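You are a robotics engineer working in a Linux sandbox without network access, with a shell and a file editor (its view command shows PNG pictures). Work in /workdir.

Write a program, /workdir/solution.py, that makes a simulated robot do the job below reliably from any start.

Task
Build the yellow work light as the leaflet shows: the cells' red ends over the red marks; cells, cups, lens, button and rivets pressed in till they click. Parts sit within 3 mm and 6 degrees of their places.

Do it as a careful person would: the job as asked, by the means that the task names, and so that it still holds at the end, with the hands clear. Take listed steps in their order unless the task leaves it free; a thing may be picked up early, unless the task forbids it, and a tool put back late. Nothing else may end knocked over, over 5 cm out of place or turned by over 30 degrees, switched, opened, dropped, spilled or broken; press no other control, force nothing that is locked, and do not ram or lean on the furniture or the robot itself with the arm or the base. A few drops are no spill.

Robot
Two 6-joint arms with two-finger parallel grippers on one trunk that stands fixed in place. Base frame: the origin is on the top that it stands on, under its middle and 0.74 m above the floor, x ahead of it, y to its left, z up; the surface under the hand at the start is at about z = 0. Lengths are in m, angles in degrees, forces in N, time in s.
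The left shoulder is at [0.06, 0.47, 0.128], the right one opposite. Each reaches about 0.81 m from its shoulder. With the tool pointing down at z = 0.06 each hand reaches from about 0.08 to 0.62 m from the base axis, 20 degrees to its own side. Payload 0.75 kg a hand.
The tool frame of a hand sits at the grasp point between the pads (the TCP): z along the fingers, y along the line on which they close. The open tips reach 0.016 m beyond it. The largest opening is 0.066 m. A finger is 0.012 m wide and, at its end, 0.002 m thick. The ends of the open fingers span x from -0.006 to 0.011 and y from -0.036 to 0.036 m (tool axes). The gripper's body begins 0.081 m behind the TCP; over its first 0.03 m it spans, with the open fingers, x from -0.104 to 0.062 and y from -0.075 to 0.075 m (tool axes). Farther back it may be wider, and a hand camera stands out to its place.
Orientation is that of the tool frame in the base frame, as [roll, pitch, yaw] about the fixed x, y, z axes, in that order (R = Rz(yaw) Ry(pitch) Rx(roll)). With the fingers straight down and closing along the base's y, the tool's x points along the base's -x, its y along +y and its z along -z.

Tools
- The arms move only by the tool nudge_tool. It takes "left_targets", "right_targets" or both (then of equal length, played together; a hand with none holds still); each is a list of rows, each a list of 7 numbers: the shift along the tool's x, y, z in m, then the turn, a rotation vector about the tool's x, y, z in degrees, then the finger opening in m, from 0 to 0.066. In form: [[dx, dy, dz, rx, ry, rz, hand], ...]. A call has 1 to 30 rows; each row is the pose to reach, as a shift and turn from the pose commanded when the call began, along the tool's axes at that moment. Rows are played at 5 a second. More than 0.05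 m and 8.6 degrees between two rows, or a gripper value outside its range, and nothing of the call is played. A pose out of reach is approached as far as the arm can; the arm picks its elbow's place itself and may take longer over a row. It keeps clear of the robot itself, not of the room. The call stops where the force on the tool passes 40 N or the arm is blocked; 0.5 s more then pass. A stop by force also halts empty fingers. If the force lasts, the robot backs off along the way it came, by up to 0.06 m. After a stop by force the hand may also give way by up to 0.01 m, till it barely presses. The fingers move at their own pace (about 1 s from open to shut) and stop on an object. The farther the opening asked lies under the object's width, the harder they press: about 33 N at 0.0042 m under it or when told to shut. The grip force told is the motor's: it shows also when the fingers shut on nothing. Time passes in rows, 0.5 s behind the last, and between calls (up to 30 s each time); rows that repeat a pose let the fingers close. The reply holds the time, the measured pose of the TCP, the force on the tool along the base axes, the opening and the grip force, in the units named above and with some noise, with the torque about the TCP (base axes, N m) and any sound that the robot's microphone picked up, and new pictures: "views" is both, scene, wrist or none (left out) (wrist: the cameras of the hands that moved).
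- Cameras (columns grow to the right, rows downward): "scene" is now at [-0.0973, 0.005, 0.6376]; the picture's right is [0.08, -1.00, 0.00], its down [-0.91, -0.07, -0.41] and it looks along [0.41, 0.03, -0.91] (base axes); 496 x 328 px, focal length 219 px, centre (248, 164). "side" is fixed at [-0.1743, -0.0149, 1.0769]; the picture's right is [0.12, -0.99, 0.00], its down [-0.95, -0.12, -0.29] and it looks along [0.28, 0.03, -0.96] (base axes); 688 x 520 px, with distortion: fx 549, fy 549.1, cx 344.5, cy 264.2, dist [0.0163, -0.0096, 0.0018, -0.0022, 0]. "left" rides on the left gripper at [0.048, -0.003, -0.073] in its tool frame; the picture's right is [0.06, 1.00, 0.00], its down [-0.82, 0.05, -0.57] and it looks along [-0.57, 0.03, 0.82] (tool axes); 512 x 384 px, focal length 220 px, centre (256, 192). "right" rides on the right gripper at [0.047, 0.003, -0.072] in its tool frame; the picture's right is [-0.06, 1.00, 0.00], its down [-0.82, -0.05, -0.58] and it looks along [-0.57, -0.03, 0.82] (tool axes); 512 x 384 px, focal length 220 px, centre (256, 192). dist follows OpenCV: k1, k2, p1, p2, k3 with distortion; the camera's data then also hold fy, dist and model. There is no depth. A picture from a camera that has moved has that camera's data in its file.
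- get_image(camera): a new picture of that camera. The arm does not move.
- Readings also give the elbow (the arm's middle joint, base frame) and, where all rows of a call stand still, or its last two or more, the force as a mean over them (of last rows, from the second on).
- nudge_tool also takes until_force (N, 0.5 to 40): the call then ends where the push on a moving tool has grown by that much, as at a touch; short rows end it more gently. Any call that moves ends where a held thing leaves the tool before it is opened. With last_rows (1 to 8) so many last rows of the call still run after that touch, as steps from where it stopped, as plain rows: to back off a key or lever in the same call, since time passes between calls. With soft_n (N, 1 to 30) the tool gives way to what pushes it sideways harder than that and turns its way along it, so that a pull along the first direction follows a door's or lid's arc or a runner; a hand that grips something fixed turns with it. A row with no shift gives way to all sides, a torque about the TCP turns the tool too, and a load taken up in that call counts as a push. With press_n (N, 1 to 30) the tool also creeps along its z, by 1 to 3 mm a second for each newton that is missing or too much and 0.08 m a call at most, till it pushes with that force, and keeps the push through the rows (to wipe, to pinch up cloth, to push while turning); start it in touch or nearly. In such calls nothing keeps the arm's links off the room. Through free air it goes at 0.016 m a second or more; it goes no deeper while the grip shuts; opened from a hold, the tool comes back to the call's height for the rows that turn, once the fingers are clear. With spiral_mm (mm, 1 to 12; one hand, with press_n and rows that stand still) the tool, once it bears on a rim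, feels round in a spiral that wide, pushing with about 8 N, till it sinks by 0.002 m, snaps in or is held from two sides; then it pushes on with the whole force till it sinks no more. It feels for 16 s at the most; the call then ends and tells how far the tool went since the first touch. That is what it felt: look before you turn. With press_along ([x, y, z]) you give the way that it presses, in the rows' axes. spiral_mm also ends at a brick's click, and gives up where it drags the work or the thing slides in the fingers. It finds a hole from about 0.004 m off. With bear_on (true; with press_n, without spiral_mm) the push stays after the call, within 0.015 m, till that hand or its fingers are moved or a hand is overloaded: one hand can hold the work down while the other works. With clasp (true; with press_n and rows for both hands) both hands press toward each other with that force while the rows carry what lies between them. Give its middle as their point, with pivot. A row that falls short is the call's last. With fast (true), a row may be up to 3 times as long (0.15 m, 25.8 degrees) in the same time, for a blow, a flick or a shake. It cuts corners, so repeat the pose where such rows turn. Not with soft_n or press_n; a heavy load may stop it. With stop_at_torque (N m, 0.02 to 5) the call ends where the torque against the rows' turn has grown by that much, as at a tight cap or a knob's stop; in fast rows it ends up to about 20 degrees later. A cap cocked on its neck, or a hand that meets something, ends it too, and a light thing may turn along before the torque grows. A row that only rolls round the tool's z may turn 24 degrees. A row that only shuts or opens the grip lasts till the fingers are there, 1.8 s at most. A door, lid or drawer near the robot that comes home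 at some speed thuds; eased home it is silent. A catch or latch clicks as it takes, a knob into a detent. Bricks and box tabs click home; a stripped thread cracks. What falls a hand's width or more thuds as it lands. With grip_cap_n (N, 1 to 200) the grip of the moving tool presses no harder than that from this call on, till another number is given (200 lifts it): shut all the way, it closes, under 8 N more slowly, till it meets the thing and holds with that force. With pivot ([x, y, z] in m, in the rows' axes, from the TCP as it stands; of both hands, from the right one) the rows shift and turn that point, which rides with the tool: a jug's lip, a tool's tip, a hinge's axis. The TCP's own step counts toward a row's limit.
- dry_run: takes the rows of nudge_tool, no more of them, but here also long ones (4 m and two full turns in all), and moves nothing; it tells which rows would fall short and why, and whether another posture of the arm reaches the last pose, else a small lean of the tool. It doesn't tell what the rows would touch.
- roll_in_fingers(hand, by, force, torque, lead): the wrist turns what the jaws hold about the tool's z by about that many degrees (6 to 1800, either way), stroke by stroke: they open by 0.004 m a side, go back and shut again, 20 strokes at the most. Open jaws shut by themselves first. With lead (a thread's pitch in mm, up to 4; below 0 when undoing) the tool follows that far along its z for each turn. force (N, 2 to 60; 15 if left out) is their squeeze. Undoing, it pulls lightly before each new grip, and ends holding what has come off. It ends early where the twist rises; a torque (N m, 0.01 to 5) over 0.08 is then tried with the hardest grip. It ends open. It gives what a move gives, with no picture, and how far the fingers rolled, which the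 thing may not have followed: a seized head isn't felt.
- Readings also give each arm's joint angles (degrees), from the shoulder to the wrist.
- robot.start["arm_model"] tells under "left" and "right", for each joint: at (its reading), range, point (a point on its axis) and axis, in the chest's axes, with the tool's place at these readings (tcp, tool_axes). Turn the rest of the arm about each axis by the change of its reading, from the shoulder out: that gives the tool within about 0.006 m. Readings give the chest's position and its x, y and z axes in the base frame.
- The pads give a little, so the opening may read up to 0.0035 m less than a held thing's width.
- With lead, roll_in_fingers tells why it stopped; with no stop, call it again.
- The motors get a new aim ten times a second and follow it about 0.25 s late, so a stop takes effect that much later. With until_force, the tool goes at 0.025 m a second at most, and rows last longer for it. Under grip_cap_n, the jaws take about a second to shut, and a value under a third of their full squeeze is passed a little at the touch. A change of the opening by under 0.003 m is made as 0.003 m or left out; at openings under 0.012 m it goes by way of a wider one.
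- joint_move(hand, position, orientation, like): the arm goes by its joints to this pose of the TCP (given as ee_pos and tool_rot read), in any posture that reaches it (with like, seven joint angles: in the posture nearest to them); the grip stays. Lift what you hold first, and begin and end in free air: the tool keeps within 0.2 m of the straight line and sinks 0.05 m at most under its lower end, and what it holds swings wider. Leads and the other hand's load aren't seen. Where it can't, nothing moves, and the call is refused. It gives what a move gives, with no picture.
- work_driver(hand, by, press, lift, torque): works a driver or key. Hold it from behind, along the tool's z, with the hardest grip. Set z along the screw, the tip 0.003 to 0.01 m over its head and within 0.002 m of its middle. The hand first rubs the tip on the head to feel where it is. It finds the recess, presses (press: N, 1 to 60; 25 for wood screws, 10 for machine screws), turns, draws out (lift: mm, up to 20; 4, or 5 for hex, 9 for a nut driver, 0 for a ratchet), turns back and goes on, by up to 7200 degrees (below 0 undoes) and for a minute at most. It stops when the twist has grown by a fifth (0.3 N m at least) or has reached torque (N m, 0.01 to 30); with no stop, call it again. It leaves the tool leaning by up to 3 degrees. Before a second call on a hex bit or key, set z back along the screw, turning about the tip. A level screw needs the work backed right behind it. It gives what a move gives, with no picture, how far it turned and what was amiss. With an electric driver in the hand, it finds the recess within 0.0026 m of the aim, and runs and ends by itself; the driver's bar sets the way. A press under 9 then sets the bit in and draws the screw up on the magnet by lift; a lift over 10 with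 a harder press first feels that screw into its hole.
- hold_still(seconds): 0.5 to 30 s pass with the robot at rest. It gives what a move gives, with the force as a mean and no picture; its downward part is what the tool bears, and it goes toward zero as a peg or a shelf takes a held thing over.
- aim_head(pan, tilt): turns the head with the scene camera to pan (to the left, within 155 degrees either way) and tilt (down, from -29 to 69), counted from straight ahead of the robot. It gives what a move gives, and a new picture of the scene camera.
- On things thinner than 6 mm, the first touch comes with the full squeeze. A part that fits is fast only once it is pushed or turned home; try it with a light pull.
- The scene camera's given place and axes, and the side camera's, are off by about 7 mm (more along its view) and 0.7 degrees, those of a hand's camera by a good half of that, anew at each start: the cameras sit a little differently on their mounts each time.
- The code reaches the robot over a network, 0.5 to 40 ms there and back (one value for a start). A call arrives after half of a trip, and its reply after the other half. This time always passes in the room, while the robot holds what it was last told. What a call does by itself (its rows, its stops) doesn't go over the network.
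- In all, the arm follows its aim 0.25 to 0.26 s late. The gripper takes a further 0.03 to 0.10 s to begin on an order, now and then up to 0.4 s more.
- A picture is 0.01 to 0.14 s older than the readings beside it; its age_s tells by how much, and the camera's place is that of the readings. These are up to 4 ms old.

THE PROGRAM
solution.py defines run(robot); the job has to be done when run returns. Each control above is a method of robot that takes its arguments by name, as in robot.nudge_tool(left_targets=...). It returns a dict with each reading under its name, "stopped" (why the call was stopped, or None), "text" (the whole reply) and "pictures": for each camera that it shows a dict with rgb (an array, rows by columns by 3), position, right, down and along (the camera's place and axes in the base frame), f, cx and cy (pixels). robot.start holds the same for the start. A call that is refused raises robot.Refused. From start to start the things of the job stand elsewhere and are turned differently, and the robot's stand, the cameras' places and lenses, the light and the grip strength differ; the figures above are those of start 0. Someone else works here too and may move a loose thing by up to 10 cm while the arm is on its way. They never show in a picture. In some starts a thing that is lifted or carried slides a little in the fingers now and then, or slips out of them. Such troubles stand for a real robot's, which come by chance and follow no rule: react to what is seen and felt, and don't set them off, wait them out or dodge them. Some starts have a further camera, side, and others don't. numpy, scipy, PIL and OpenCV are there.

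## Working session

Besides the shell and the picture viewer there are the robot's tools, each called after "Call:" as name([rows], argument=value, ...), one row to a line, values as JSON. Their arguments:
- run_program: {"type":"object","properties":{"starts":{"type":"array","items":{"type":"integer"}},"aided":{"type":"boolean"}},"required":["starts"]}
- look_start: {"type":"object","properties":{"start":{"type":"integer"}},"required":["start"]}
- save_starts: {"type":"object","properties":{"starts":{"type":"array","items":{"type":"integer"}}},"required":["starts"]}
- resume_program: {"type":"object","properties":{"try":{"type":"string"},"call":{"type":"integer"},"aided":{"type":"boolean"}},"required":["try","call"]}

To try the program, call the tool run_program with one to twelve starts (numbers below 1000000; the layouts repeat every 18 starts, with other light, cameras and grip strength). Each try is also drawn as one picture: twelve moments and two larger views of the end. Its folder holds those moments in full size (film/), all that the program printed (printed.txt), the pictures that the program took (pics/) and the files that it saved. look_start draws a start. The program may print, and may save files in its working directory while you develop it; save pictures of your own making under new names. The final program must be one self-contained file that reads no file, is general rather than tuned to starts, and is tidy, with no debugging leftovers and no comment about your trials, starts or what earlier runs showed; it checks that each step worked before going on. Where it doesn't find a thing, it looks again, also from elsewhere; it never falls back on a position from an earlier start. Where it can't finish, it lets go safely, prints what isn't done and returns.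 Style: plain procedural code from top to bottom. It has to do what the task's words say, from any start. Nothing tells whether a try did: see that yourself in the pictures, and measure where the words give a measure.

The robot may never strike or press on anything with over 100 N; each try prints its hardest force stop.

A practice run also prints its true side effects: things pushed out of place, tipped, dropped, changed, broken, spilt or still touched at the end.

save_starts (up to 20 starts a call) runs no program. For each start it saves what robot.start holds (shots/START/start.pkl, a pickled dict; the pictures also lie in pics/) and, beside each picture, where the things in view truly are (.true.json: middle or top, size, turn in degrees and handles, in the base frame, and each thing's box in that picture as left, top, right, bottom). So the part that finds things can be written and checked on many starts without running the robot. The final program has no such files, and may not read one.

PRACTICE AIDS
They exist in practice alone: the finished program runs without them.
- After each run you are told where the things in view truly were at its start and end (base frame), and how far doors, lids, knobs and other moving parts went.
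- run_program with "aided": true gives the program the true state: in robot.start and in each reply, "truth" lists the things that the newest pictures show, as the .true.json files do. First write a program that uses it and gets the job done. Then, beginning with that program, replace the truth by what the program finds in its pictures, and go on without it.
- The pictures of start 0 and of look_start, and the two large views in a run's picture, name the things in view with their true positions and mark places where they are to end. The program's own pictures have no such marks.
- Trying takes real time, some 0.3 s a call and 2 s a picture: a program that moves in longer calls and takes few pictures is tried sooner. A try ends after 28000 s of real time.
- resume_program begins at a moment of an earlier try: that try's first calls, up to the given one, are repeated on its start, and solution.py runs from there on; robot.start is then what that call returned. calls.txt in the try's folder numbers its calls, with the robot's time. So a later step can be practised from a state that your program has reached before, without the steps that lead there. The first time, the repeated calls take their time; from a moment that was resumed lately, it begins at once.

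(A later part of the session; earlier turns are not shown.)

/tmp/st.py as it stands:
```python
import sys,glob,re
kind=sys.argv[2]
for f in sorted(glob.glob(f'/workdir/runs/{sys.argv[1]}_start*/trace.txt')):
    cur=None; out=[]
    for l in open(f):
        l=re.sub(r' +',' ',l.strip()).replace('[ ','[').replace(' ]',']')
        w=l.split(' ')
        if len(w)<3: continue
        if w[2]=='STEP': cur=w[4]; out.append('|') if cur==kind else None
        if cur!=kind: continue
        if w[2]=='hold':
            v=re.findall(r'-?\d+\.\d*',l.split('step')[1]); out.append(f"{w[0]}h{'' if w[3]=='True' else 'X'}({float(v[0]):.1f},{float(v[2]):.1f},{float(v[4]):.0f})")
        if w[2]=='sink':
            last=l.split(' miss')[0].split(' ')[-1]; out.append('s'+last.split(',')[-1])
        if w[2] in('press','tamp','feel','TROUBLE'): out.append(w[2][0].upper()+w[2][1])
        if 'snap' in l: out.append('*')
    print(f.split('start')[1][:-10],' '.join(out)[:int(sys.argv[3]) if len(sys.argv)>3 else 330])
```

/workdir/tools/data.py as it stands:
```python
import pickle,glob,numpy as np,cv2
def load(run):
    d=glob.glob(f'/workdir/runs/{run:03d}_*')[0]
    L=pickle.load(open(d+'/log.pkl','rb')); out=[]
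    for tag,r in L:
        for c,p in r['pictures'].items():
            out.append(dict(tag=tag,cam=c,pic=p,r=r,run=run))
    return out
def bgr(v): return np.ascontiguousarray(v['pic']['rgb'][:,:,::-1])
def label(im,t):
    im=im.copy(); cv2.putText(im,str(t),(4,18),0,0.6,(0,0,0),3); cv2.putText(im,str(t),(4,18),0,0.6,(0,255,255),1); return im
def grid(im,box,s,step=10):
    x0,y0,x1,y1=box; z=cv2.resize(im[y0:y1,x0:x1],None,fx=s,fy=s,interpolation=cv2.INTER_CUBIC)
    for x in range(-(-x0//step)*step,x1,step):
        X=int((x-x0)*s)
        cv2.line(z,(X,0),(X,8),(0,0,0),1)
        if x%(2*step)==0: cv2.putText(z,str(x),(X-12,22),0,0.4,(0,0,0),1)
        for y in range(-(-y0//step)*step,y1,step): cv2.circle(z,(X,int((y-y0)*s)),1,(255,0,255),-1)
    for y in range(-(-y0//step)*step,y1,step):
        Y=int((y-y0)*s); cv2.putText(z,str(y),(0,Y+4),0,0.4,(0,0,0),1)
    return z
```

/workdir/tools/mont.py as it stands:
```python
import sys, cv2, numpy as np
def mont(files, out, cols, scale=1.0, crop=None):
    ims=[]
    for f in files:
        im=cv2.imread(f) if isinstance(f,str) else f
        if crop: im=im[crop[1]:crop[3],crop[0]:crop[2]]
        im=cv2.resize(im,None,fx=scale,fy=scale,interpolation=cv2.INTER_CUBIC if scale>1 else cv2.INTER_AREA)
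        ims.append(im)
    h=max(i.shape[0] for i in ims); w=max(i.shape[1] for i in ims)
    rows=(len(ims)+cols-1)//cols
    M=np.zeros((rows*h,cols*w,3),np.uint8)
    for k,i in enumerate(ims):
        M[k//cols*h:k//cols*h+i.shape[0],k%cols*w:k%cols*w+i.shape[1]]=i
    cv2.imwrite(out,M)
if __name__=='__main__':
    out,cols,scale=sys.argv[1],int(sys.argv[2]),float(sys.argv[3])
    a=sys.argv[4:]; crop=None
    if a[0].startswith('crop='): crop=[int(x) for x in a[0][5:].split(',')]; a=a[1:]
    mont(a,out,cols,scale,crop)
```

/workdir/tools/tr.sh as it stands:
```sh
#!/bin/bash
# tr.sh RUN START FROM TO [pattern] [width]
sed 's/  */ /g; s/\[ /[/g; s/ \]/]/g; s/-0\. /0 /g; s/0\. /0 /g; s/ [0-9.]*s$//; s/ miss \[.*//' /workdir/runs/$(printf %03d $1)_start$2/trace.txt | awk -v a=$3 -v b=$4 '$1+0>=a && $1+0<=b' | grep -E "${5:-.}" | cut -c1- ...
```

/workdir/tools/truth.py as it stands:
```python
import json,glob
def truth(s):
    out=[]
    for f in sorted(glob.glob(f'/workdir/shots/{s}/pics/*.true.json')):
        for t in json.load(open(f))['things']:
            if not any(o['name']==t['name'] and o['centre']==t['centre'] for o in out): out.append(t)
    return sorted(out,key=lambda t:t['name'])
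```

```bash
cd /workdir; for k in cell lens button; do python3 /tmp/st.py 019 $k 420; echo; done; python3 /tmp/rv2.py 19 56 57 58 66 67 69 71 72 | cut -d' ' -f1-5,8- | awk '{printf "%s %s %s %s ", $1,$2,$3,$5; n=split($0,a," "); print a[n-1],a[n]}' | grep -A1 MISS
```

```text
56 | s-0.1/5 105hX(-0.1,0.2,0) 110hX(0.1,-0.0,-0) * s2.4/12 | s0.1/4 130hX(-0.1,0.2,0) 135hX(0.1,-0.1,-0) * s3.1/8
57 | s0.1/6 58hX(0.1,-0.1,0) 64hX(0.5,0.6,1) * s2.9/17 | s0.6/6 85hX(0.4,-0.2,-0) 90hX(0.1,-0.1,-0) * s1.8/14
58 | s0.5/5 86hX(-0.2,0.1,0) 93hX(-0.0,0.0,0) s7.1/13 100hX(0.0,-0.1,0) * Pr | s0.3/4 120hX(0.4,-0.0,-0) 126hX(0.1,-0.1,-0) * s2.2/11
66 | s0.4/6 104hX(0.3,0.2,0) 110hX(0.0,-0.1,-0) * s1.9/8 | s0.2/4 133hX(-0.0,0.0,-0) 138hX(-0.0,-0.0,-0) s6.9/14 145hX(0.0,-0.1,-0) * Pr
67 | s-1.3/5 108hX(-0.1,-0.2,0) 114hX(-0.1,0.1,0) * s1.7/12 | s0.2/4 137hX(-0.1,0.1,0) 142hX(0.0,0.1,0) * s2.2/12
69 | s0.1/4 117hX(0.3,0.1,0) 122hX(0.0,0.0,0) * s2.2/14 | s0.6/4 144hX(-0.1,0.2,0) 149hX(0.0,0.2,0) * s2.7/10
71 | s-0.3/5 85hX(0.1,0.1,0) 91hX(0.0,-0.1,0) s7.8/16 97hX(0.0,-0.1,-0) Pr 110hX(0.0,-0.2,-0) s8.0/15 117hX(-0.0,-0.1,-0) Pr 130hX(-0.0,-0.0,-0) s7.6/16 137hX(0.0,-0.1,-0) Pr 148hX(-0.0,0.0,0) s7.1/17 155hX(-0.0,-0.1,-0) Pr 166hX(0.0,0.0,0) s6.9/14 172hX(-0.0,-0.0,0) Pr 183hX(-0.0,0.0,0) s7.9/14 190hX(0.1,-0.1,-0) Pr 201hX(0.5,0.4,-5) s12.3/18 TR 211hX(-0.0,-0.0,0) s1.9/23 | s-1.1/5 238hX(0.5,0.5,-0) 240hX(0.0,4.8,-0) s
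72 | s0.8/5 86hX(0.0,-0.1,0) 92hX(-0.1,-0.0,0) s7.9/14 98hX(0.0,-0.0,0) * Pr | TR | s-0.6/4 132hX(-0.1,0.0,0) 137hX(0.2,-0.2,-0) * s3.5/8

56 | TR | s-0.7/3 381hX(-0.9,0.2,0) 386hX(0.0,-0.2,0) s4.2/11 * Pr
57 | s0.1/4 346hX(-1.9,0.7,4) 349hX(0.0,-0.1,0) s2.0/5 | s-0.7/4 371hX(-0.8,3.0,-1) 376hX(-1.0,0.1,0) s1.3/10 Pr 391hX(0.1,-0.0,-0) s0.9/8 Pr Ta s17.2/19 * Pr
58 | s-0.3/5 368hX(-1.0,2.0,-0) 373hX(-1.5,-1.9,2) s3.7/10 Pr 389hX(-0.1,-0.1,0) s3.2/11 Pr Ta s14.8/14 * Pr
66 | s0.4/5 365hX(-1.8,1.7,4) 370hX(-0.3,-1.2,-2) s4.0/9 Pr 389hX(-0.1,-0.3,0) s3.9/11 Pr Ta s14.6/14 * Pr
67 | s0.1/6 370hX(-0.8,2.2,-1) 376hX(-1.0,-2.7,2) s3.9/12 Pr 390hX(0.1,3.0,-2) s1.1/10 Pr Ta s17.0/18 * Pr
69 | s-0.8/5 423hX(-0.8,0.1,0) 428hX(-1.4,-0.0,0) s3.7/5 Pr 442hX(0.0,0.1,-0) s3.8/12 Pr Ta s14.3/16 * Pr
71 | s0.1/5 544hX(-0.8,-0.1,0) 549hX(-1.1,-0.3,0) s3.3/14 * Pr
72 | s0.2/3 358hX(-0.6,0.1,0) 364hX(-1.2,-0.1,0) s4.1/13 * Pr

56 | s0.0/5 410hX(0.2,0.1,-0) 415hX(0.2,-0.8,-0) s4.8/12 * Pr
57 | s0.4/4 427hX(0.1,0.1,-0) 432hX(-0.2,-0.1,0) s3.6/13 * Pr
58 | s-0.3/4 427hX(0.1,0.1,-0) 432hX(-0.3,-0.1,0) s10.3/15 443hX(-0.0,-0.0,0) s4.0/12 * Pr
66 | s0.6/5 426hX(0.1,0.1,-0) 431hX(-0.3,-0.1,0) s7.2/11 * Pr
67 | s0.7/6 426hX(-0.0,0.1,-0) 431hX(0.1,-0.9,-0) s7.0/15 * Pr
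69 | s0.7/5 480hX(0.1,0.1,-0) 485hX(-0.2,-0.1,0) s3.8/13 * Pr
71 | s-0.9/5 572hX(0.1,-0.0,0) 580hX(-0.2,-0.1,0) s1.8/9 * Pr
72 | s0.7/4 388hX(-0.0,0.0,-0) 393hX(-0.2,-0.1,0) s3.9/12 * Pr

56:489 r1 l59 MISS 1.0,-0.0,11.4/10 2.5,0.1,11.4/12
56:499 r1 l59 ok 0.7,0.4,1.4/5 0.8,0.4,-0.4/3
56:560 r2 l59 MISS -0.8,1.3,10.6/8 -0.5,1.8,10.6/10
56:569 r2 l59 ok -0.1,-0.6,7.7/4 -0.8,-0.3,-0.3/4
--
58:541 r1 l45 MISS 2.6,0.9,9.5/11 2.6,0.7,9.4/10
58:550 r1 l45 ok 0.8,-0.4,3.4/4 -0.3,-0.1,0.2/4
--
58:628 r3 l60 MISS 0.3,1.2,7.9/8 0.5,1.5,7.8/11
58:639 r3 l59 MISS feel -1.2,-1.5,-7.1
66:484 r0 l51 ok -0.3,0.2,2.5/5 -0.2,0.7,0.4/6
--
67:487 r0 l59 MISS -0.1,-0.6,10.8/7 1.0,-2.7,10.9/12
67:498 r0 l60 MISS feel -1.7,1.9,-11.0
67:560 r1 l60 MISS 1.9,-0.5,12.5/11 2.5,-0.3,12.3/11
67:570 r1 l60 ok 0.3,0.2,3.1/6 0.1,0.0,0.6/6
67:634 r2 l60 MISS 0.8,-0.2,11.7/7 0.8,-0.4,11.8/10
67:646 r2 l59 ok -0.0,0.1,3.9/4 0.0,0.0,0.4/4
67:683 r3 l70 MISS -0.4,0.2,5.6/9 0.1,0.3,5.6/12
67:692 r3 l70 MISS feel -1.4,-0.7,-8.7
69:521 r0 l59 MISS 0.5,-1.9,6.9/11 1.0,-3.7,7.1/13
69:532 r0 l60 ok 0.4,-1.2,1.0/4 0.4,-1.2,0.8/6
69:576 r1 l44 MISS 0.9,-0.1,12.2/9 2.0,-1.1,11.9/16
69:586 r1 l44 ok 1.4,0.4,3.2/4 1.0,-0.2,0.3/5
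--
71:759 r3 l60 MISS 0.7,0.5,10.4/7 2.2,0.7,10.2/13
71:770 r3 l60 ok 0.0,-0.1,1.5/4 -0.1,0.6,0.4/6
72:451 r0 l44 MISS 0.1,1.0,11.8/11 1.4,1.4,11.6/15
72:460 r0 l45 ok -0.5,-0.1,3.2/4 -0.3,0.2,0.4/4
```

```bash
cd /workdir; cat /tmp/m1.txt | cut -c1-260; tools/tr.sh 19 71 66 290 "STEP|plan|sink|press|fit back|level|TROUB|DONE|feel|fit cell" 165 | head -64; H=300 python3 tools/snap.py 19 71 1.5 91 97 117 155
```

```text
 71 157 STEP 0 cell
 73 162 fit cell r28 s0.94 n79 step [-0.2 -0.6 -9. -4.9 0 -0.] at [75.7 325.4 0.2 40.9]
 73 162 plan cell cost 15.6 left open 29 tool [71.7 318.7 20.6 -167.3 -19.5 36.6] -> [280.2 18.8 24.4 -167.3 -19.5 -152.9]
 77 172 fit cell r9 s0.93 n85 step [-0.2 0.5 1. 0.2 0 -0.] at [76.2 326.4 0.4 40.7]
 82 180 sink -0.3,-0.5,15.6/6 -0.8,-0.6,9.4/6 -0.7,0.0,3.4/6 -0.8,0.1,-0.3/5
 88 191 fit back r10 s0.85 n128 step [-0.2 0.4 0.7 0.1 0.1 0.2] at [225.2 -18.1 0.7 -148.4]
 96 204 sink 0.0,0.8,14.4/5 0.6,-0.2,9.7/5 0.5,-0.4,7.9/13 0.5,-0.5,7.8/16
102 211 press 0.1,-0.0,0.1/16 -0.1,0.2,-0.3/17 -0.2,0.4,-0.9/25 -0.2,0.5,-1.1/31 -0.7,0.4,-0.8/-2
105 215 fit back r10 s0.29 n43 step [-3.3 -5.4 -0.8 -0.1 -0.1 -0.4] at [225.2 -11.7 -0.1 -148.8]
105 215 fit back r28 s0.29 n43 step [-3.3 -5.4 -0.8 -0.1 -0.1 -0.4] at [225.1 -11.7 -0.1 -148.8]
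107 218 fit back r10 s0.43 n42 step [2.7 -6.6 -0.7 -0.1 -0.1 -0.7] at [219.5 -13.8 0 -149.1]
107 218 fit back r28 s0.52 n48 step [-8.8 -6.5 -0.7 -0.1 -0.1 -0.7] at [229.3 -8. 0 -149.2]
116 234 sink 0.8,-0.5,15.7/3 0.9,-0.3,9.9/2 0.7,-0.9,8.0/12 1.0,-1.5,8.0/15
122 240 press 0.0,-0.0,0.1/12 0.0,-0.0,-0.0/19 0.1,-0.0,-0.0/23 0.1,0.4,-0.9/28 -0.0,0.2,-0.9/-0
125 244 fit back r10 s0.29 n43 step [-3.7 -7.6 0.1 0 0.1 -2.] at [228.6 0.4 0.1 -151.2]
125 244 fit back r28 s0.18 n52 step [-9.3 16.1 0 0 0 -2.2] at [245.5 -17. 0 -151.4]
127 247 fit back r10 s0.54 n48 step [-7.3 -8.5 -0.1 0 0 -1.9] at [231.1 3.1 -0.1 -151.1]
136 263 sink -0.7,0.4,14.0/3 0.1,0.0,8.4/2 0.6,-0.9,7.5/14 0.7,-1.1,7.6/16
142 269 press 0.1,-0.0,0.0/14 0.1,-0.0,0.0/21 -0.0,0.1,-0.2/24 -0.1,0.2,-0.3/31 -0.4,0.4,-0.2/-2
145 273 fit back r10 s0.31 n42 step [-2.6 -7.3 0.1 0 0 -2.2] at [229.9 10.7 0 -153.3]
145 273 fit back r28 s0.56 n47 step [20.3 -8.2 0 0 0 -2.2] at [209.4 0.4 -0.1 -153.3]
154 289 sink 0.1,0.8,14.0/2 0.3,0.4,8.4/4 0.3,0.3,7.2/11 0.5,-0.0,7.1/17
160 295 press -0.0,-0.0,0.0/14 -0.0,-0.0,0.0/18 -0.0,0.1,0.0/24 0.0,0.0,-0.1/31 -0.2,-0.0,-0.1/-3
163 299 fit back r10 s0.28 n39 step [-5.4 -8.5 0.1 0 0 -2.4] at [210.4 10.4 0 -155.7]
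163 299 fit back r28 s0.55 n45 step [20 -9.6 0 0 0 -2.5] at [187.2 0 -0.1 -155.7]
171 313 sink -0.2,0.5,12.4/3 0.4,-0.3,8.6/3 0.8,-0.6,6.9/13 0.8,-0.8,6.9/14
177 319 press 0.0,-0.1,0.0/10 -0.0,-0.0,-0.1/16 0.1,0.1,-0.2/25 -0.0,0.1,-0.4/27 -0.1,-0.0,-0.4/-2
180 323 fit back r10 s0.32 n42 step [-1.8 -8. 0 0 0 -2.5] at [185.6 8. -0.1 -158.2]
180 323 fit back r28 s0.60 n47 step [21.4 -8.9 0.1 0 0 -2.5] at [164. -0.7 0 -158.2]
189 339 sink -0.4,-0.5,15.7/4 -0.5,-1.1,10.1/6 -0.0,-1.5,8.2/10 -0.1,-1.6,7.9/14
195 346 press -0.1,-0.1,-0.1/15 -0.1,-0.0,-0.2/18 -0.3,0.2,-0.4/24 -0.4,0.4,-0.7/26 -0.5,0.3,-0.7/-2
198 350 fit back r10 s0.85 n145 step [-7.7 -2.1 0.6 0 0 -5.7] at [170.4 4.1 0.6 -164.]
207 366 sink 0.4,-0.1,14.3/3 0.5,-0.1,12.3/12 0.8,-0.6,12.3/18
208 368 TROUBLE Trying again: the cell does not go in
215 382 sink -0.3,-0.7,6.6/6 -0.1,-0.5,1.9/18 -0.1,-0.4,1.9/23
219 387 fit cell r12 s0.94 n81 step [-0.2 -1.1 -0.2 -0.1 0 0.] at [76.6 325. 0.2 40.9]
219 387 STEP 0 cell
219 387 plan back cost 1.2 right open 66 tool [173.7 4.9 20.6 -180 0 -164.] -> [229. -22.3 20 -180 0 -150.]
225 402 fit back r9 s0.91 n257 step [0 5.4 0.8 -0.1 -0.1 -1.1] at [171.8 -1.3 1.4 -165.1]
235 417 sink 0.1,0.3,44.8/4 -0.1,-0.3,38.8/4 -0.3,-0.3,32.7/4 -0.4,-0.2,26.3/4 -0.2,0.3,20.8/4 -0.6,-0.8,14.1/4 -0.7,-0.7,7.4/4 -0.8,-1.0,1.6/4 -0.6,-0.5,-1.1/5
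243 429 sink -0.6,-0.7,3.0/4 -0.7,-0.6,2.6/11
247 434 fit back r12 s0.87 n245 step [-0.3 0.1 0.5 -0.1 -0.1 -0.1] at [225.5 -24.5 0.5 -150.2]
250 442 fit cell r28 s0.90 n87 step [-0.3 0.2 -0.5 -0.1 0 -0.] at [76.2 324.9 0.5 41.]
250 442 plan cell cost 18.3 left open 29 tool [72.1 318.2 20.9 -167.3 -19.6 36.7] -> [282.1 10.6 24.8 -167.3 -19.7 -154.5]
250 442 plan cell cost 9.4 left open 29 tool [61. 311.7 18.1 180 -30 41.] -> [430 400 17.6 180 -30 180.]
253 451 fit cell r9 s0.90 n80 step [0.2 -0.1 0.9 -0.1 0 0.] at [77. 325.4 0.3 41.1]
258 459 sink 0.1,-0.1,16.6/6 0.3,-0.4,10.4/5 0.4,-0.2,4.3/6 0.2,-0.7,0.1/6
267 476 sink 0.9,-0.0,4.2/4 0.8,-0.1,4.0/14
271 480 fit cell r12 s0.89 n77 step [-0.4 0.3 0.3 -0.1 -0.1 -0.] at [410.5 399.6 0.4 -179.9]
271 480 STEP 0 cell
273 485 fit cell r28 s0.90 n76 step [0.2 0.2 -0.4 0.7 0.1 -0.] at [410.9 399.3 0.2 179.4]
273 485 plan cell cost 2.9 left open 29 tool [414.4 399.3 19.2 180 0 179.4] -> [279.8 6.5 23.4 179.9 -0.1 -150.2]
276 493 fit cell r9 s0.87 n91 step [-1.1 -0.7 0.1 -0.9 0.2 0.] at [410.9 400 1.3 -179.7]
282 503 sink 0.6,-0.5,18.7/5 1.0,-0.6,13.5/5 0.4,0.3,7.3/5 1.1,0.3,1.3/5 1.0,0.0,0.2/5
287 511 fit back r10 s0.92 n87 step [-2.8 -6.6 -0.1 0.1 0.2 1.5] at [224.7 -17.4 0.4 -148.7]
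```

View /workdir/v/a.png

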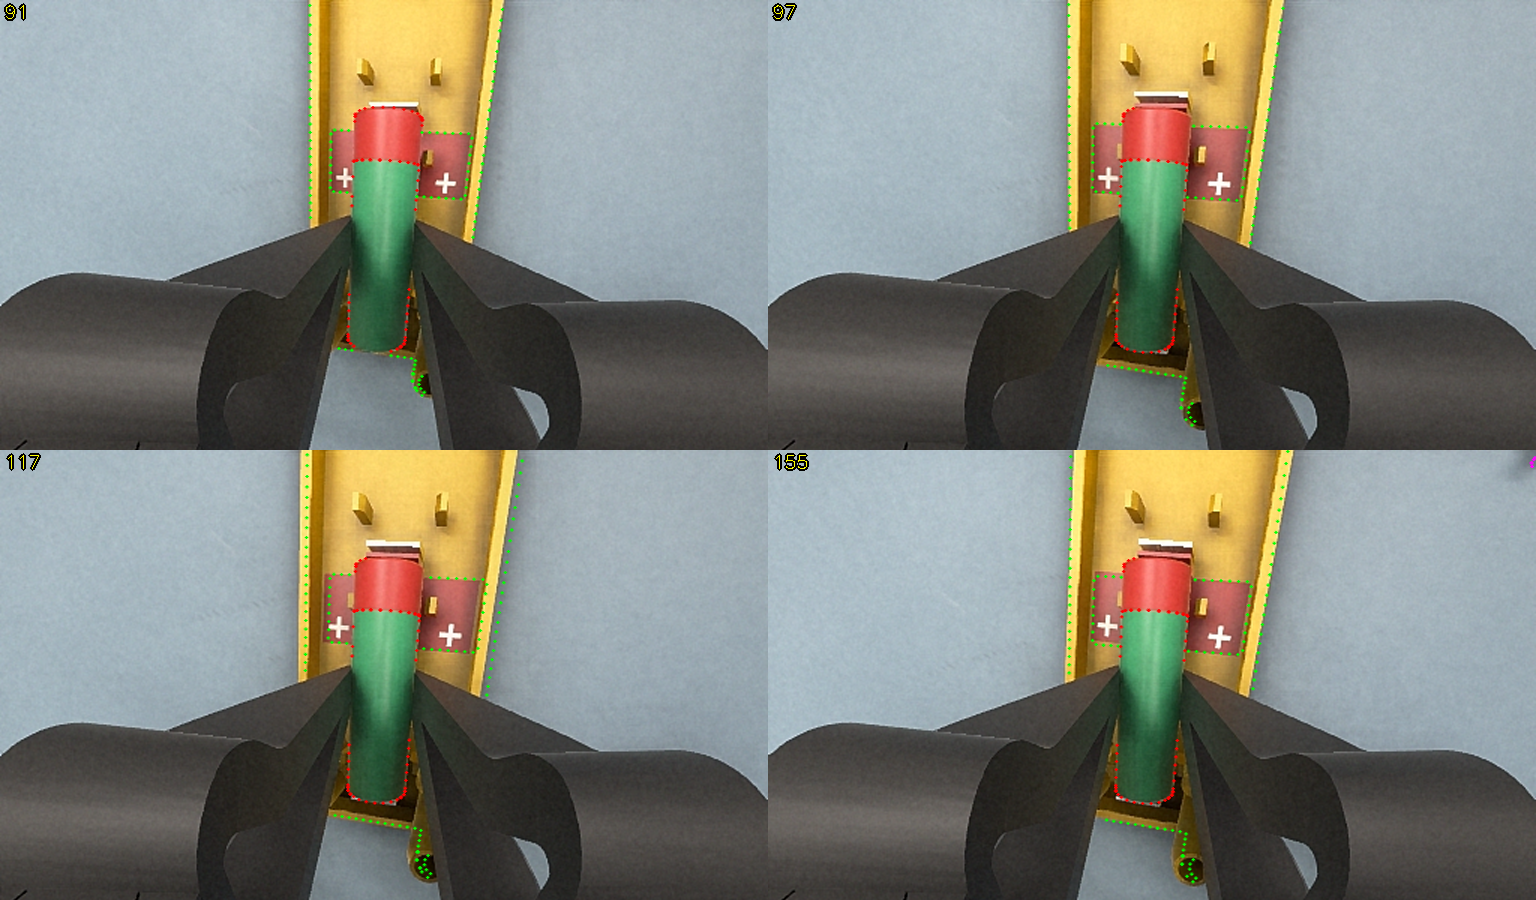

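```bash
cd /workdir; wc -l src/*; cat /tmp/m1.txt; ps aux | grep -c mock; cat tools/mk.sh; cat tools/mock.py
```

```text
   66 src/10_geom.py
   75 src/20_shapes.py
   64 src/25_parts.py
   49 src/27_job.py
  228 src/30_vision.py
   45 src/35_fingers.py
  137 src/40_arms.py
   93 src/45_room.py
  166 src/47_moves.py
  194 src/50_survey.py
  276 src/60_look.py
  144 src/70_plan.py
  378 src/80_work.py
   16 src/90_run.py
 1931 total
3
#!/bin/bash
# mk.sh [stop step] [resume checkpoint]; mk.sh final
cd /workdir
if [ "$1" = final ]; then cat src/[0-9]*.py > solution.py; else
(cat src/[0-9]*.py tools/hooks.py; echo "_STOP, _RESUME = ${1:-99}, '$2'") > solution.py; fi
python3 -c "import ast;ast.parse(open('solution.py').read())" && wc -l solution.py
"""Planner check with a perfect robot and perfect sight."""
import sys,glob,pickle,os,time
sys.path.insert(0,'/workdir/tools')
from truth import truth
src=''.join(open(f).read() for f in sorted(glob.glob('/workdir/src/[0-9]*.py'))); exec(src)
np.set_printoptions(precision=0,suppress=True,linewidth=200)
NAMES={'back':'light back','front':'light front'}
class Mock:
    class Refused(Exception): pass
    def __init__(s,d):
        s.L=pickle.load(open(d+'/log.pkl','rb')); s.start=s.L[0][1]; s.cmd={h:read_pose(s.start,h) for h in SHOULDERS}; s.open={h:.066 for h in SHOULDERS}; s.t=0; s.q={}
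    def reply(s):
        r={'stopped':None,'text':'click','heard':'snap' if sys._getframe(3).f_back.f_code.co_name=='press' else None,'time':s.t}
        for h in SHOULDERS:
            a=inverse(h,s.cmd[h]); q=s.q[h]=np.clip(s.q.get(h,a),a-lead(a,1),a-lead(a,-1)); T=forward(h,q); r[h+'_ee_pos']=T[:3,3]/1000; r[h+'_tool_rot']=Rotation.from_matrix(T[:3,:3]).as_euler('xyz',degrees=True)
            r[h+'_joint angles']=[0]*7; r[h+'_opening']=s.width/1000 if s.open[h]==0 else s.open[h]; r[h+'_force']=[0,0,0]; r[h+'_grasp_force']=0
            r[h+'_elbow']=(shift(*SHOULDERS[h])@turn(z=q[0])@turn(y=q[1])@shift(ELBOW_OFFSET,0,UPPER_ARM))[:3,3]/1000
        return r
    def nudge_tool(s,**k):
        for h in SHOULDERS:
            rows=k.get(h+'_targets')
            if rows:
                P=[s.cmd[h]]+[stepped(s.cmd[h],np.array(r[:6])*[1000,1000,1000,1,1,1]) for r in rows]
                for a,b in zip(P,P[1:]):
                    e=step_between(a,b); assert np.linalg.norm(e[:3])<50 and np.linalg.norm(e[3:])<8.6,('row too long',e)
                s.cmd[h]=P[-1]
                for p in P[1:]: a=inverse(h,p); s.q[h]=np.clip(s.q.get(h,a),a-lead(a,1),a-lead(a,-1))
                pass; s.open[h]=rows[-1][6]; s.t+=len(rows)/5+.5
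        return s.reply()
    def joint_move(s,hand,position,orientation,like): s.cmd[hand]=read_pose({hand+'_ee_pos':position,hand+'_tool_rot':orientation},hand); return s.reply()
    def dry_run(s,**k):
        (h,rows),=k.items(); h=h.split('_')[0]; T=stepped(s.cmd[h],np.array(rows[-1][:6])*[1000,1000,1000,1,1,1]); s.dry=getattr(s,'dry',0)+1
        g=min(np.linalg.norm(p-(0,0,np.clip(p[2],10,41)))-R for cx,cy,cz,R in ((-6,24,-93,167),(1,39,-37,138)) for e in (-1,1) for p in [apply(T,(cx,e*cy,cz))-SHOULDERS[h]*(1,1,0)])
        return {'text':'no clear posture' if g<0 else 'fine'}
    def aim_head(s,pan,tilt): return dict(s.reply(),pictures=s.L[{0:1,20:2,-20:3}.get(pan,1)][1]['pictures'])
def main(d):
    global look,locate,find_hold,track_light,calibrate,locate_around,pick,plan,choose_site,new_job
    R=Mock(d); n=int(d.split('start')[1]); tr=truth(n%18); out=[]
    def settle(job,thing):
        if thing.get('true') or thing['kind']=='stand': thing['sure']=True; return True
        c=[t for t in tr if NAMES.get(thing['kind'],thing['kind']) in t['name'] and not t.get('used')]
        if not c: return False
        t=min(c,key=lambda t:np.linalg.norm(np.array(t['centre'][:2])*1000-footing(thing)[:2,3]))
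        if np.linalg.norm(np.array(t['centre'][:2])*1000-footing(thing)[:2,3])>35: return False
        t['used']=True; P=flat(t['centre'][0]*1000,t['centre'][1]*1000,t['yaw']+(90 if thing['kind']=='rivet' else 0))@shift(-7*(thing['kind']=='rivet'))
        thing.update(pose=resting(job,thing['kind'],P@lying(thing['kind']))[0],sure=True,true=True); return True
    def look(job,arm):
        v={'pose':tool(arm)@arm['mount'],'f':220,'centre':np.array([256,192]),'open':np.ones((384,512),np.float32)}; hide_fingers(v,arm['mount'],arm['opening']); arm['optics']=v
        job['back']['certainty']=np.eye(6)*1000; return v
    locate=lambda job,view,thing,radius:settle(job,thing)
    find_hold=lambda *a:True; track_light=lambda *a:True
    def locate_around(job,view,point):
        for t in job['things']:
            if np.linalg.norm(t['pose'][:2,3]-point[:2])<70+reach_of(t): settle(job,t)
    def calibrate(job,arm):
        take_turn(job,arm); look_at(job,arm,job['back'],215,30); settle(job,job['back'])
        V=viewpoints(job,arm,raised(job['back']['pose'],15)[:3,3],175,((0, 0), (22, 0), (-12, 0), (8, -20), (8, 20)),18); out.append(f'views{len(V)}')
        for g,_,_ in spread_out(V,6): travel(job,arm,g,15,.6)
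        arm['known']=True; return True
    def pick(job,thing,choice,f=O['pick']):
        R.width=choice['width']; out.append(f"{thing['kind'][:3]}{choice['arm']['hand'][0].upper()}{choice['cost']:.0f}"); f(job,thing,choice)
    globals()['print']=lambda *a,**k: out.append('['+' '.join(map(str,a))+']')
    def new_job(robot,f=O['new_job']): R.job=f(robot); return R.job
    t0=time.process_time()
    try: run(R)
    except Exception as e:
        import traceback; out.append(traceback.format_exc()[-400:])
    b=R.job['back']['pose']; __builtins__.print(n%18,f'sim{R.t:.0f} cpu{time.process_time()-t0:.0f} dry{getattr(R,"dry",0)}',np.r_[b[:2,3],heading(b[:,0])],' '.join(out),flush=True)
O=dict(pick=pick,recover=recover,new_job=new_job)
if __name__=='__main__':
    for n in sys.argv[1:]: main(glob.glob(f'/workdir/runs/01[01]_start{int(n)+18}')[0])
```

```bash
cd /workdir; cat src/10_geom.py src/20_shapes.py src/25_parts.py src/27_job.py
```

```text
from functools import cache
from itertools import chain, islice, product

import cv2
import numpy as np
from scipy.optimize import least_squares
from scipy.spatial.transform import Rotation

# Lengths are in mm and angles in degrees, except where they meet the robot's own calls.
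# A pose is a 4 x 4 matrix; a step is a shift and a rotation vector in a pose's own axes.

RAD = np.pi / 180


def shift(x=0.0, y=0.0, z=0.0):
    pose = np.eye(4)
    pose[:3, 3] = x, y, z
    return pose


def turn(x=0.0, y=0.0, z=0.0):
    pose = np.eye(4)
    pose[:3, :3] = cv2.Rodrigues(np.array([x, y, z], float) * RAD)[0]
    return pose


def inv(pose):
    back = np.eye(4)
    back[:3, :3] = pose[:3, :3].T
    back[:3, 3] = -pose[:3, :3].T @ pose[:3, 3]
    return back


def apply(pose, points):
    return np.asarray(points, float) @ pose[:3, :3].T + pose[:3, 3]


def stepped(pose, step):
    return pose @ shift(*step[:3]) @ turn(*step[3:])


def step_between(a, b):
    between = inv(a) @ b
    return np.r_[between[:3, 3], Rotation.from_matrix(between[:3, :3]).as_rotvec(degrees=True)]


def flat(x, y, yaw, z=0.0):
    return shift(x, y, z) @ turn(z=yaw)


def heading(vector):
    return np.arctan2(vector[1], vector[0]) / RAD


def wrap(angle):
    return (angle + 180) % 360 - 180


def unit(vectors):
    return vectors / np.maximum(np.linalg.norm(vectors, axis=-1, keepdims=True), 1e-9)


def ramp(values, low, high):
    return np.clip((values - low) / (high - low), 0, 1)


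# ---------------------------------------------------------------------------------------------
# The parts' shapes, as boxes and upright cones
# ---------------------------------------------------------------------------------------------

# Each surface's colour beside the mat's: the middle and spread of the logarithms of its
# brightness, of red over blue, and of green over both.
COLOURS = {
    "mat": ((-0.25, 0.01, 0.0), (0.33, 0.06, 0.035)),
    "yellow": ((-0.25, 1.35, 0.38), (0.45, 0.45, 0.16)),
    "bore": ((-1.45, 2.1, 0.62), (0.4, 0.55, 0.25)),
    "red": ((-0.6, 1.1, -0.38), (0.4, 0.4, 0.15)),
    "orange": ((-0.5, 1.55, 0.0), (0.4, 0.4, 0.12)),
    "green": ((-0.45, -0.1, 0.38), (0.45, 0.2, 0.15)),
    "board": ((-0.7, -0.15, 0.3), (0.4, 0.2, 0.13)),
    "white": ((0.22, 0.22, -0.01), (0.25, 0.08, 0.04)),
    "grey": ((0.0, 0.2, 0.0), (0.25, 0.07, 0.04)),
    "black": ((-0.9, 0.18, -0.01), (0.35, 0.1, 0.05)),
    "hole": ((-1.8, 0.12, 0.0), (0.45, 0.2, 0.08)),
    "blue": ((-0.3, -0.4, -0.07), (0.3, 0.2, 0.06)),
    "lens": ((0.2, 0.12, 0.0), (0.15, 0.06, 0.04)),
    "chrome": ((0.0, 0.2, 0.0), (0.7, 0.08, 0.04)),
    "amber": ((0.08, 0.8, 0.23), (0.25, 0.3, 0.12)),
}
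SURFACES = list(COLOURS)


def box(x0, x1, y0, y1, z0, z1, surface, edges=True):
    return "box", (min(x0, x1), min(y0, y1), z0, max(x0, x1), max(y0, y1), z1), surface, edges


def cone(x, y, z0, z1, r0, r1, surface, edges=True):
    return "cone", (x, y, z0, z1, r0, r1), surface, edges


def spot(x, y, z, radius, surface):
    return cone(x, y, z, z + 0.02, radius, radius, surface)


def along_line(a, b, spacing):
    a, b = np.array(a, float), np.array(b, float)
    count = max(1, int(np.linalg.norm(b - a) / spacing))
    points = a + np.outer((np.arange(count) + 0.5) / count, b - a)
    return np.c_[points, np.tile(unit(b - a), (count, 1))]


def shape(solids, spacing):
    """Gathers solids into arrays, with points and directions along their sharp edges."""
    edges = []
    for kind, size, _, _ in (solid for solid in solids if solid[3]):
        if kind == "box":
            x0, y0, z0, x1, y1, z1 = size
            ring = [(x0, y0), (x1, y0), (x1, y1), (x0, y1)]
            for a, b in zip(ring, ring[1:] + ring[:1]):
                edges.append(along_line((*a, z1), (*b, z1), spacing))
                if z1 - z0 > 0.3:
                    edges += [along_line((*a, z0), (*b, z0), spacing), along_line((*a, z0), (*a, z1), spacing)]
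        else:
            x, y, z0, z1, r0, r1 = size
            for z, r in [(z1, r1), (z0, r0)][:1 + (z1 - z0 > 0.3)]:
                a = np.linspace(0, 2 * np.pi, max(14, int(2 * np.pi * r / spacing)), endpoint=False)
                edges.append(np.c_[x + r * np.cos(a), y + r * np.sin(a), z + 0 * a, -np.sin(a), np.cos(a), 0 * a])
    boxes, cones = ([solid for solid in solids if solid[0] == kind] for kind in ("box", "cone"))
    edges = np.vstack(edges)
    return {
        "boxes": np.array([solid[1] for solid in boxes], np.float32).reshape(-1, 6),
        "cones": np.array([solid[1] for solid in cones], float).reshape(-1, 6),
        "low": np.min([size[:3] if kind == "box" else (size[0] - max(size[4:]), size[1] - max(size[4:]), size[2])
                       for kind, size, _, _ in solids], axis=0),
        "high": np.max([size[3:] if kind == "box" else (size[0] + max(size[4:]), size[1] + max(size[4:]), size[3])
                        for kind, size, _, _ in solids], axis=0),
        "flanks": [solid[1] for solid in cones if solid[3] and solid[1][3] - solid[1][2] > 2],
        "surfaces": np.array([SURFACES.index(solid[2]) for solid in boxes + cones]),
        "edges": edges,
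        "spacing": spacing,
    }


SIDES = (-1, 1)
CORNERS = [(96 * i, 19 * j) for i in SIDES for j in SIDES]
LAMPS = (-51, -17, 17, 51)


def back_solids():
    solids = [box(-105, 105, -28, 28, 0, 3.2, "yellow")]
    for side in SIDES:
        solids += [box(-105, 105, 25 * side, 28 * side, 0, 13.7, "yellow"),
                   box(102 * side, 105 * side, -28, 28, 0, 13.7, "yellow"),
                   box(64, 84, 11.5 * side, 18.5 * side, 3, 20.5, "yellow"),
                   cone(74, 15 * side, 20.5, 26.5, 2, 2, "yellow", False)]
        solids += [cone(x, 17 * side, 3, 24.5, 4, 4, "yellow") for x in (-83, 49)]
        solids += [box(x - 2, x + 2, 9.3 * side, 12 * side, 3, 14, "yellow", False) for x in (-83, -35, -10, 38)]
        for x in (-41.6, 31.2):
            solids += [box(x - a, x + a, 18 * side - b, 18 * side + b, 3, 3.24, "white", False) for a, b in ((4, 1), (1, 4))]
    for x, y in CORNERS:
        solids += [cone(x, y, 3, 42.3, 5.1, 5.1, "yellow"), cone(x, y, 42.3, 44.3, 5.1, 4.4, "yellow"), spot(x, y, 44.3, 3.1, "bore")]
    solids += [cone(x, 17, 24.5, 31.4, 2.5, 2.5, "yellow") for x in (-83, 49)]
    solids += [box(x, x + 21, -24.5, 24.5, 3.2, 3.22, "red") for x in (-47, 26)]
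    solids += [box(x, x + 2.2, -7, 7, 3, 18, "red", False) for x in (-26, 47)]
    solids += [box(x, x + 3, -7, 7, 3, 18, "yellow", False) for x in (-95, -22)]
    return solids


def strip_solids():
    solids = [box(-72, 72, -24, 24, 8, 8.8, "white"), box(-56, 56, 19, 23, 8.8, 8.82, "blue")]
    solids += [spot(66 * side, 17, 8.8, 2.9, "black") for side in SIDES]
    for x in LAMPS:
        solids += [cone(x, 0, 8.8, 12.3, 5, 4, "white", False), spot(x, 0, 12.35, 2.5, "amber")]
    return solids


def stand_solids():
    solids = [box(-90, 90, -40, 40, 0, 6, "grey")]
    for side in SIDES:
        for x in (30, 70):
            solids += [cone(x, 21.3 * side, 6, 21, 7.3, 7.3, "grey"), spot(x, 21.3 * side, 21, 2.8, "hole")]
        solids += [box(x - 1.5, x + 1.5, 22.5 * side, 25.5 * side, 6, 11, "grey", False) for x in (-80.5, -58, -30.5, -8)]
    return solids


SOLIDS = {
    "stand": stand_solids(),
    "back": back_solids(),
    "cell": [spot(0, 0, -32.32, 7.3, "mat"), cone(0, 0, -32.3, -31.7, 8.4, 9, "green"), cone(0, 0, -31.7, 20.3, 9, 9, "green"),
             cone(0, 0, 20.3, 31.7, 8.9, 8.9, "red"), cone(0, 0, 31.7, 32.3, 8.9, 8.3, "red")],
    "switch": [box(-14, 14, -20, 20, 0, 2, "board"), box(-8, 8, -8, 8, 2, 18, "black"), cone(0, 0, 18, 23.2, 3, 3, "white")]
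    + [box(8 * side, 12.4 * side, -5, 5, 2, 4, "chrome", False) for side in SIDES],
    "strip": strip_solids(),
    "cup": [cone(0, 0, 0, 7, 7, 15, "mat", False), cone(0, 0, 7, 15.9, 15, 15, "mat", False), spot(0, 0, 16, 15, "chrome")],
    "front": [box(-105, 105, -28, 28, 0, 34, "black"), box(-86, 52, -16, 16, 34, 34.02, "hole"), spot(74, 0, 34, 8.5, "hole")]
    + [spot(x, y, 34, 2.8, "hole") for x, y in CORNERS],
    "lens": [box(-70.1, 70.1, -17.2, 17.2, 3, 10.6, "lens")],
    "raised lens": [box(-70.8, 70.8, -17.7, 17.7, 3, 11, "lens")],
    "button": [cone(0, 0, 0, 11, 7.2, 7.2, "orange"), cone(0, 0, 11, 16, 8, 8, "orange"), cone(0, 0, 16, 17, 8, 7, "orange")],
    "rivet": [cone(0, 0, 0, 1.5, 0.8, 2.5, "white"), cone(0, 0, 1.5, 14, 2.5, 2.5, "white"),
              cone(0, 0, 14, 22.1, 6, 6, "white"), cone(0, 0, 22.1, 23, 6, 5.1, "white")],
    "upright rivet": [cone(0, 0, 14, 22, 6.1, 6.1, "black", False), cone(0, 0, 22, 23, 6.1, 5.7, "white")],
}
SMALL = ("switch", "cup", "button", "rivet", "upright rivet")
SHAPES = {form: shape(solids, 1.2 if form in SMALL else 2.5) for form, solids in SOLIDS.items()}


# How each part is gripped as it lies: its width, the height at which the pads bear, the height of
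# the fingertips, the places along it, and the step between the ways round.
GRIPS = {kind: dict(zip(("width", "contact", "low", "alongs", "spin"), grip)) for kind, grip in {
    "back": (56, 10, 4, (0, -20, 20, -40, 40), 180),
    "cell": (18, 9, 3, (0, -6, 6, -12, 12), 180),
    "switch": (16, 14, 9, (0,), 90),
    "strip": (48, 8, 2, (0, -18, 18, -36, 36), 180),
    "cup": (30, 13, 7.5, (0,), 15),
    "front": (56, 27, 19, (0, -20, 20, -40, 40), 180),
    "lens": (36, 8.5, 5.8, (-38, -26, -12, 0, 20), 180),
    "button": (16, 14, 10.5, (0,), 15),
    "rivet": (12.2, 6.1, 1.8, (0,), 180),
}.items()}

# How each part goes in. The heights over its seat: where it first meets its guides, where it is
# surely between them, where it may be let go, and down to which the fingers take it. Then the
# step between equal ways round, and whether it clicks.
FITS = {kind: dict(zip(("entry", "guided", "snug", "release", "spin", "clicks"), fit)) for kind, fit in {
    "cell": (14.3, 9, 1.5, 0, 360, True),
    "switch": (3.7, 1.8, 1.8, 0, 180, False),
    "strip": (6.5, 2, 2, 0, 360, False),
    "cup": (3.5, 2, 2, 0, 15, True),
    "front": (30.6, 2.5, 2.5, 0, 360, False),
    "lens": (3, 2, 2, 0, 180, True),
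    "button": (8, 5, 5, 0, 15, True),
    "rivet": (14, 8, 8, 4, 15, True),
}.items()}

# The leaflet's steps, with each part's seat in the axes of the light's back.
STEPS = ([("cell", shift(x, 0, 13) @ turn(y=90)) for x in (-59, 14)]
         + [("switch", shift(74, 0, 21.8)), ("strip", shift(-17, 0, 18.7))]
         + [("cup", shift(x - 17, 0, 27.5)) for x in LAMPS]
         + [("front", shift(0, 0, 13.7)), ("lens", shift(-17, 0, 44.7)), ("button", shift(74, 0, 40))]
         + [("rivet", shift(x, y, 33.7)) for x, y in CORNERS])


class Trouble(Exception):
    """A step did not go as it should."""


def lying(kind):
    """A part's pose as it lies on the table, from level axes under the place where it is gripped."""
    return {"cell": shift(z=9) @ turn(y=90), "rivet": shift(18.5, 0, 6.1) @ turn(y=-90)}.get(kind, np.eye(4))


def footing(thing):
    return thing["pose"] @ inv(lying(thing["kind"]))
```

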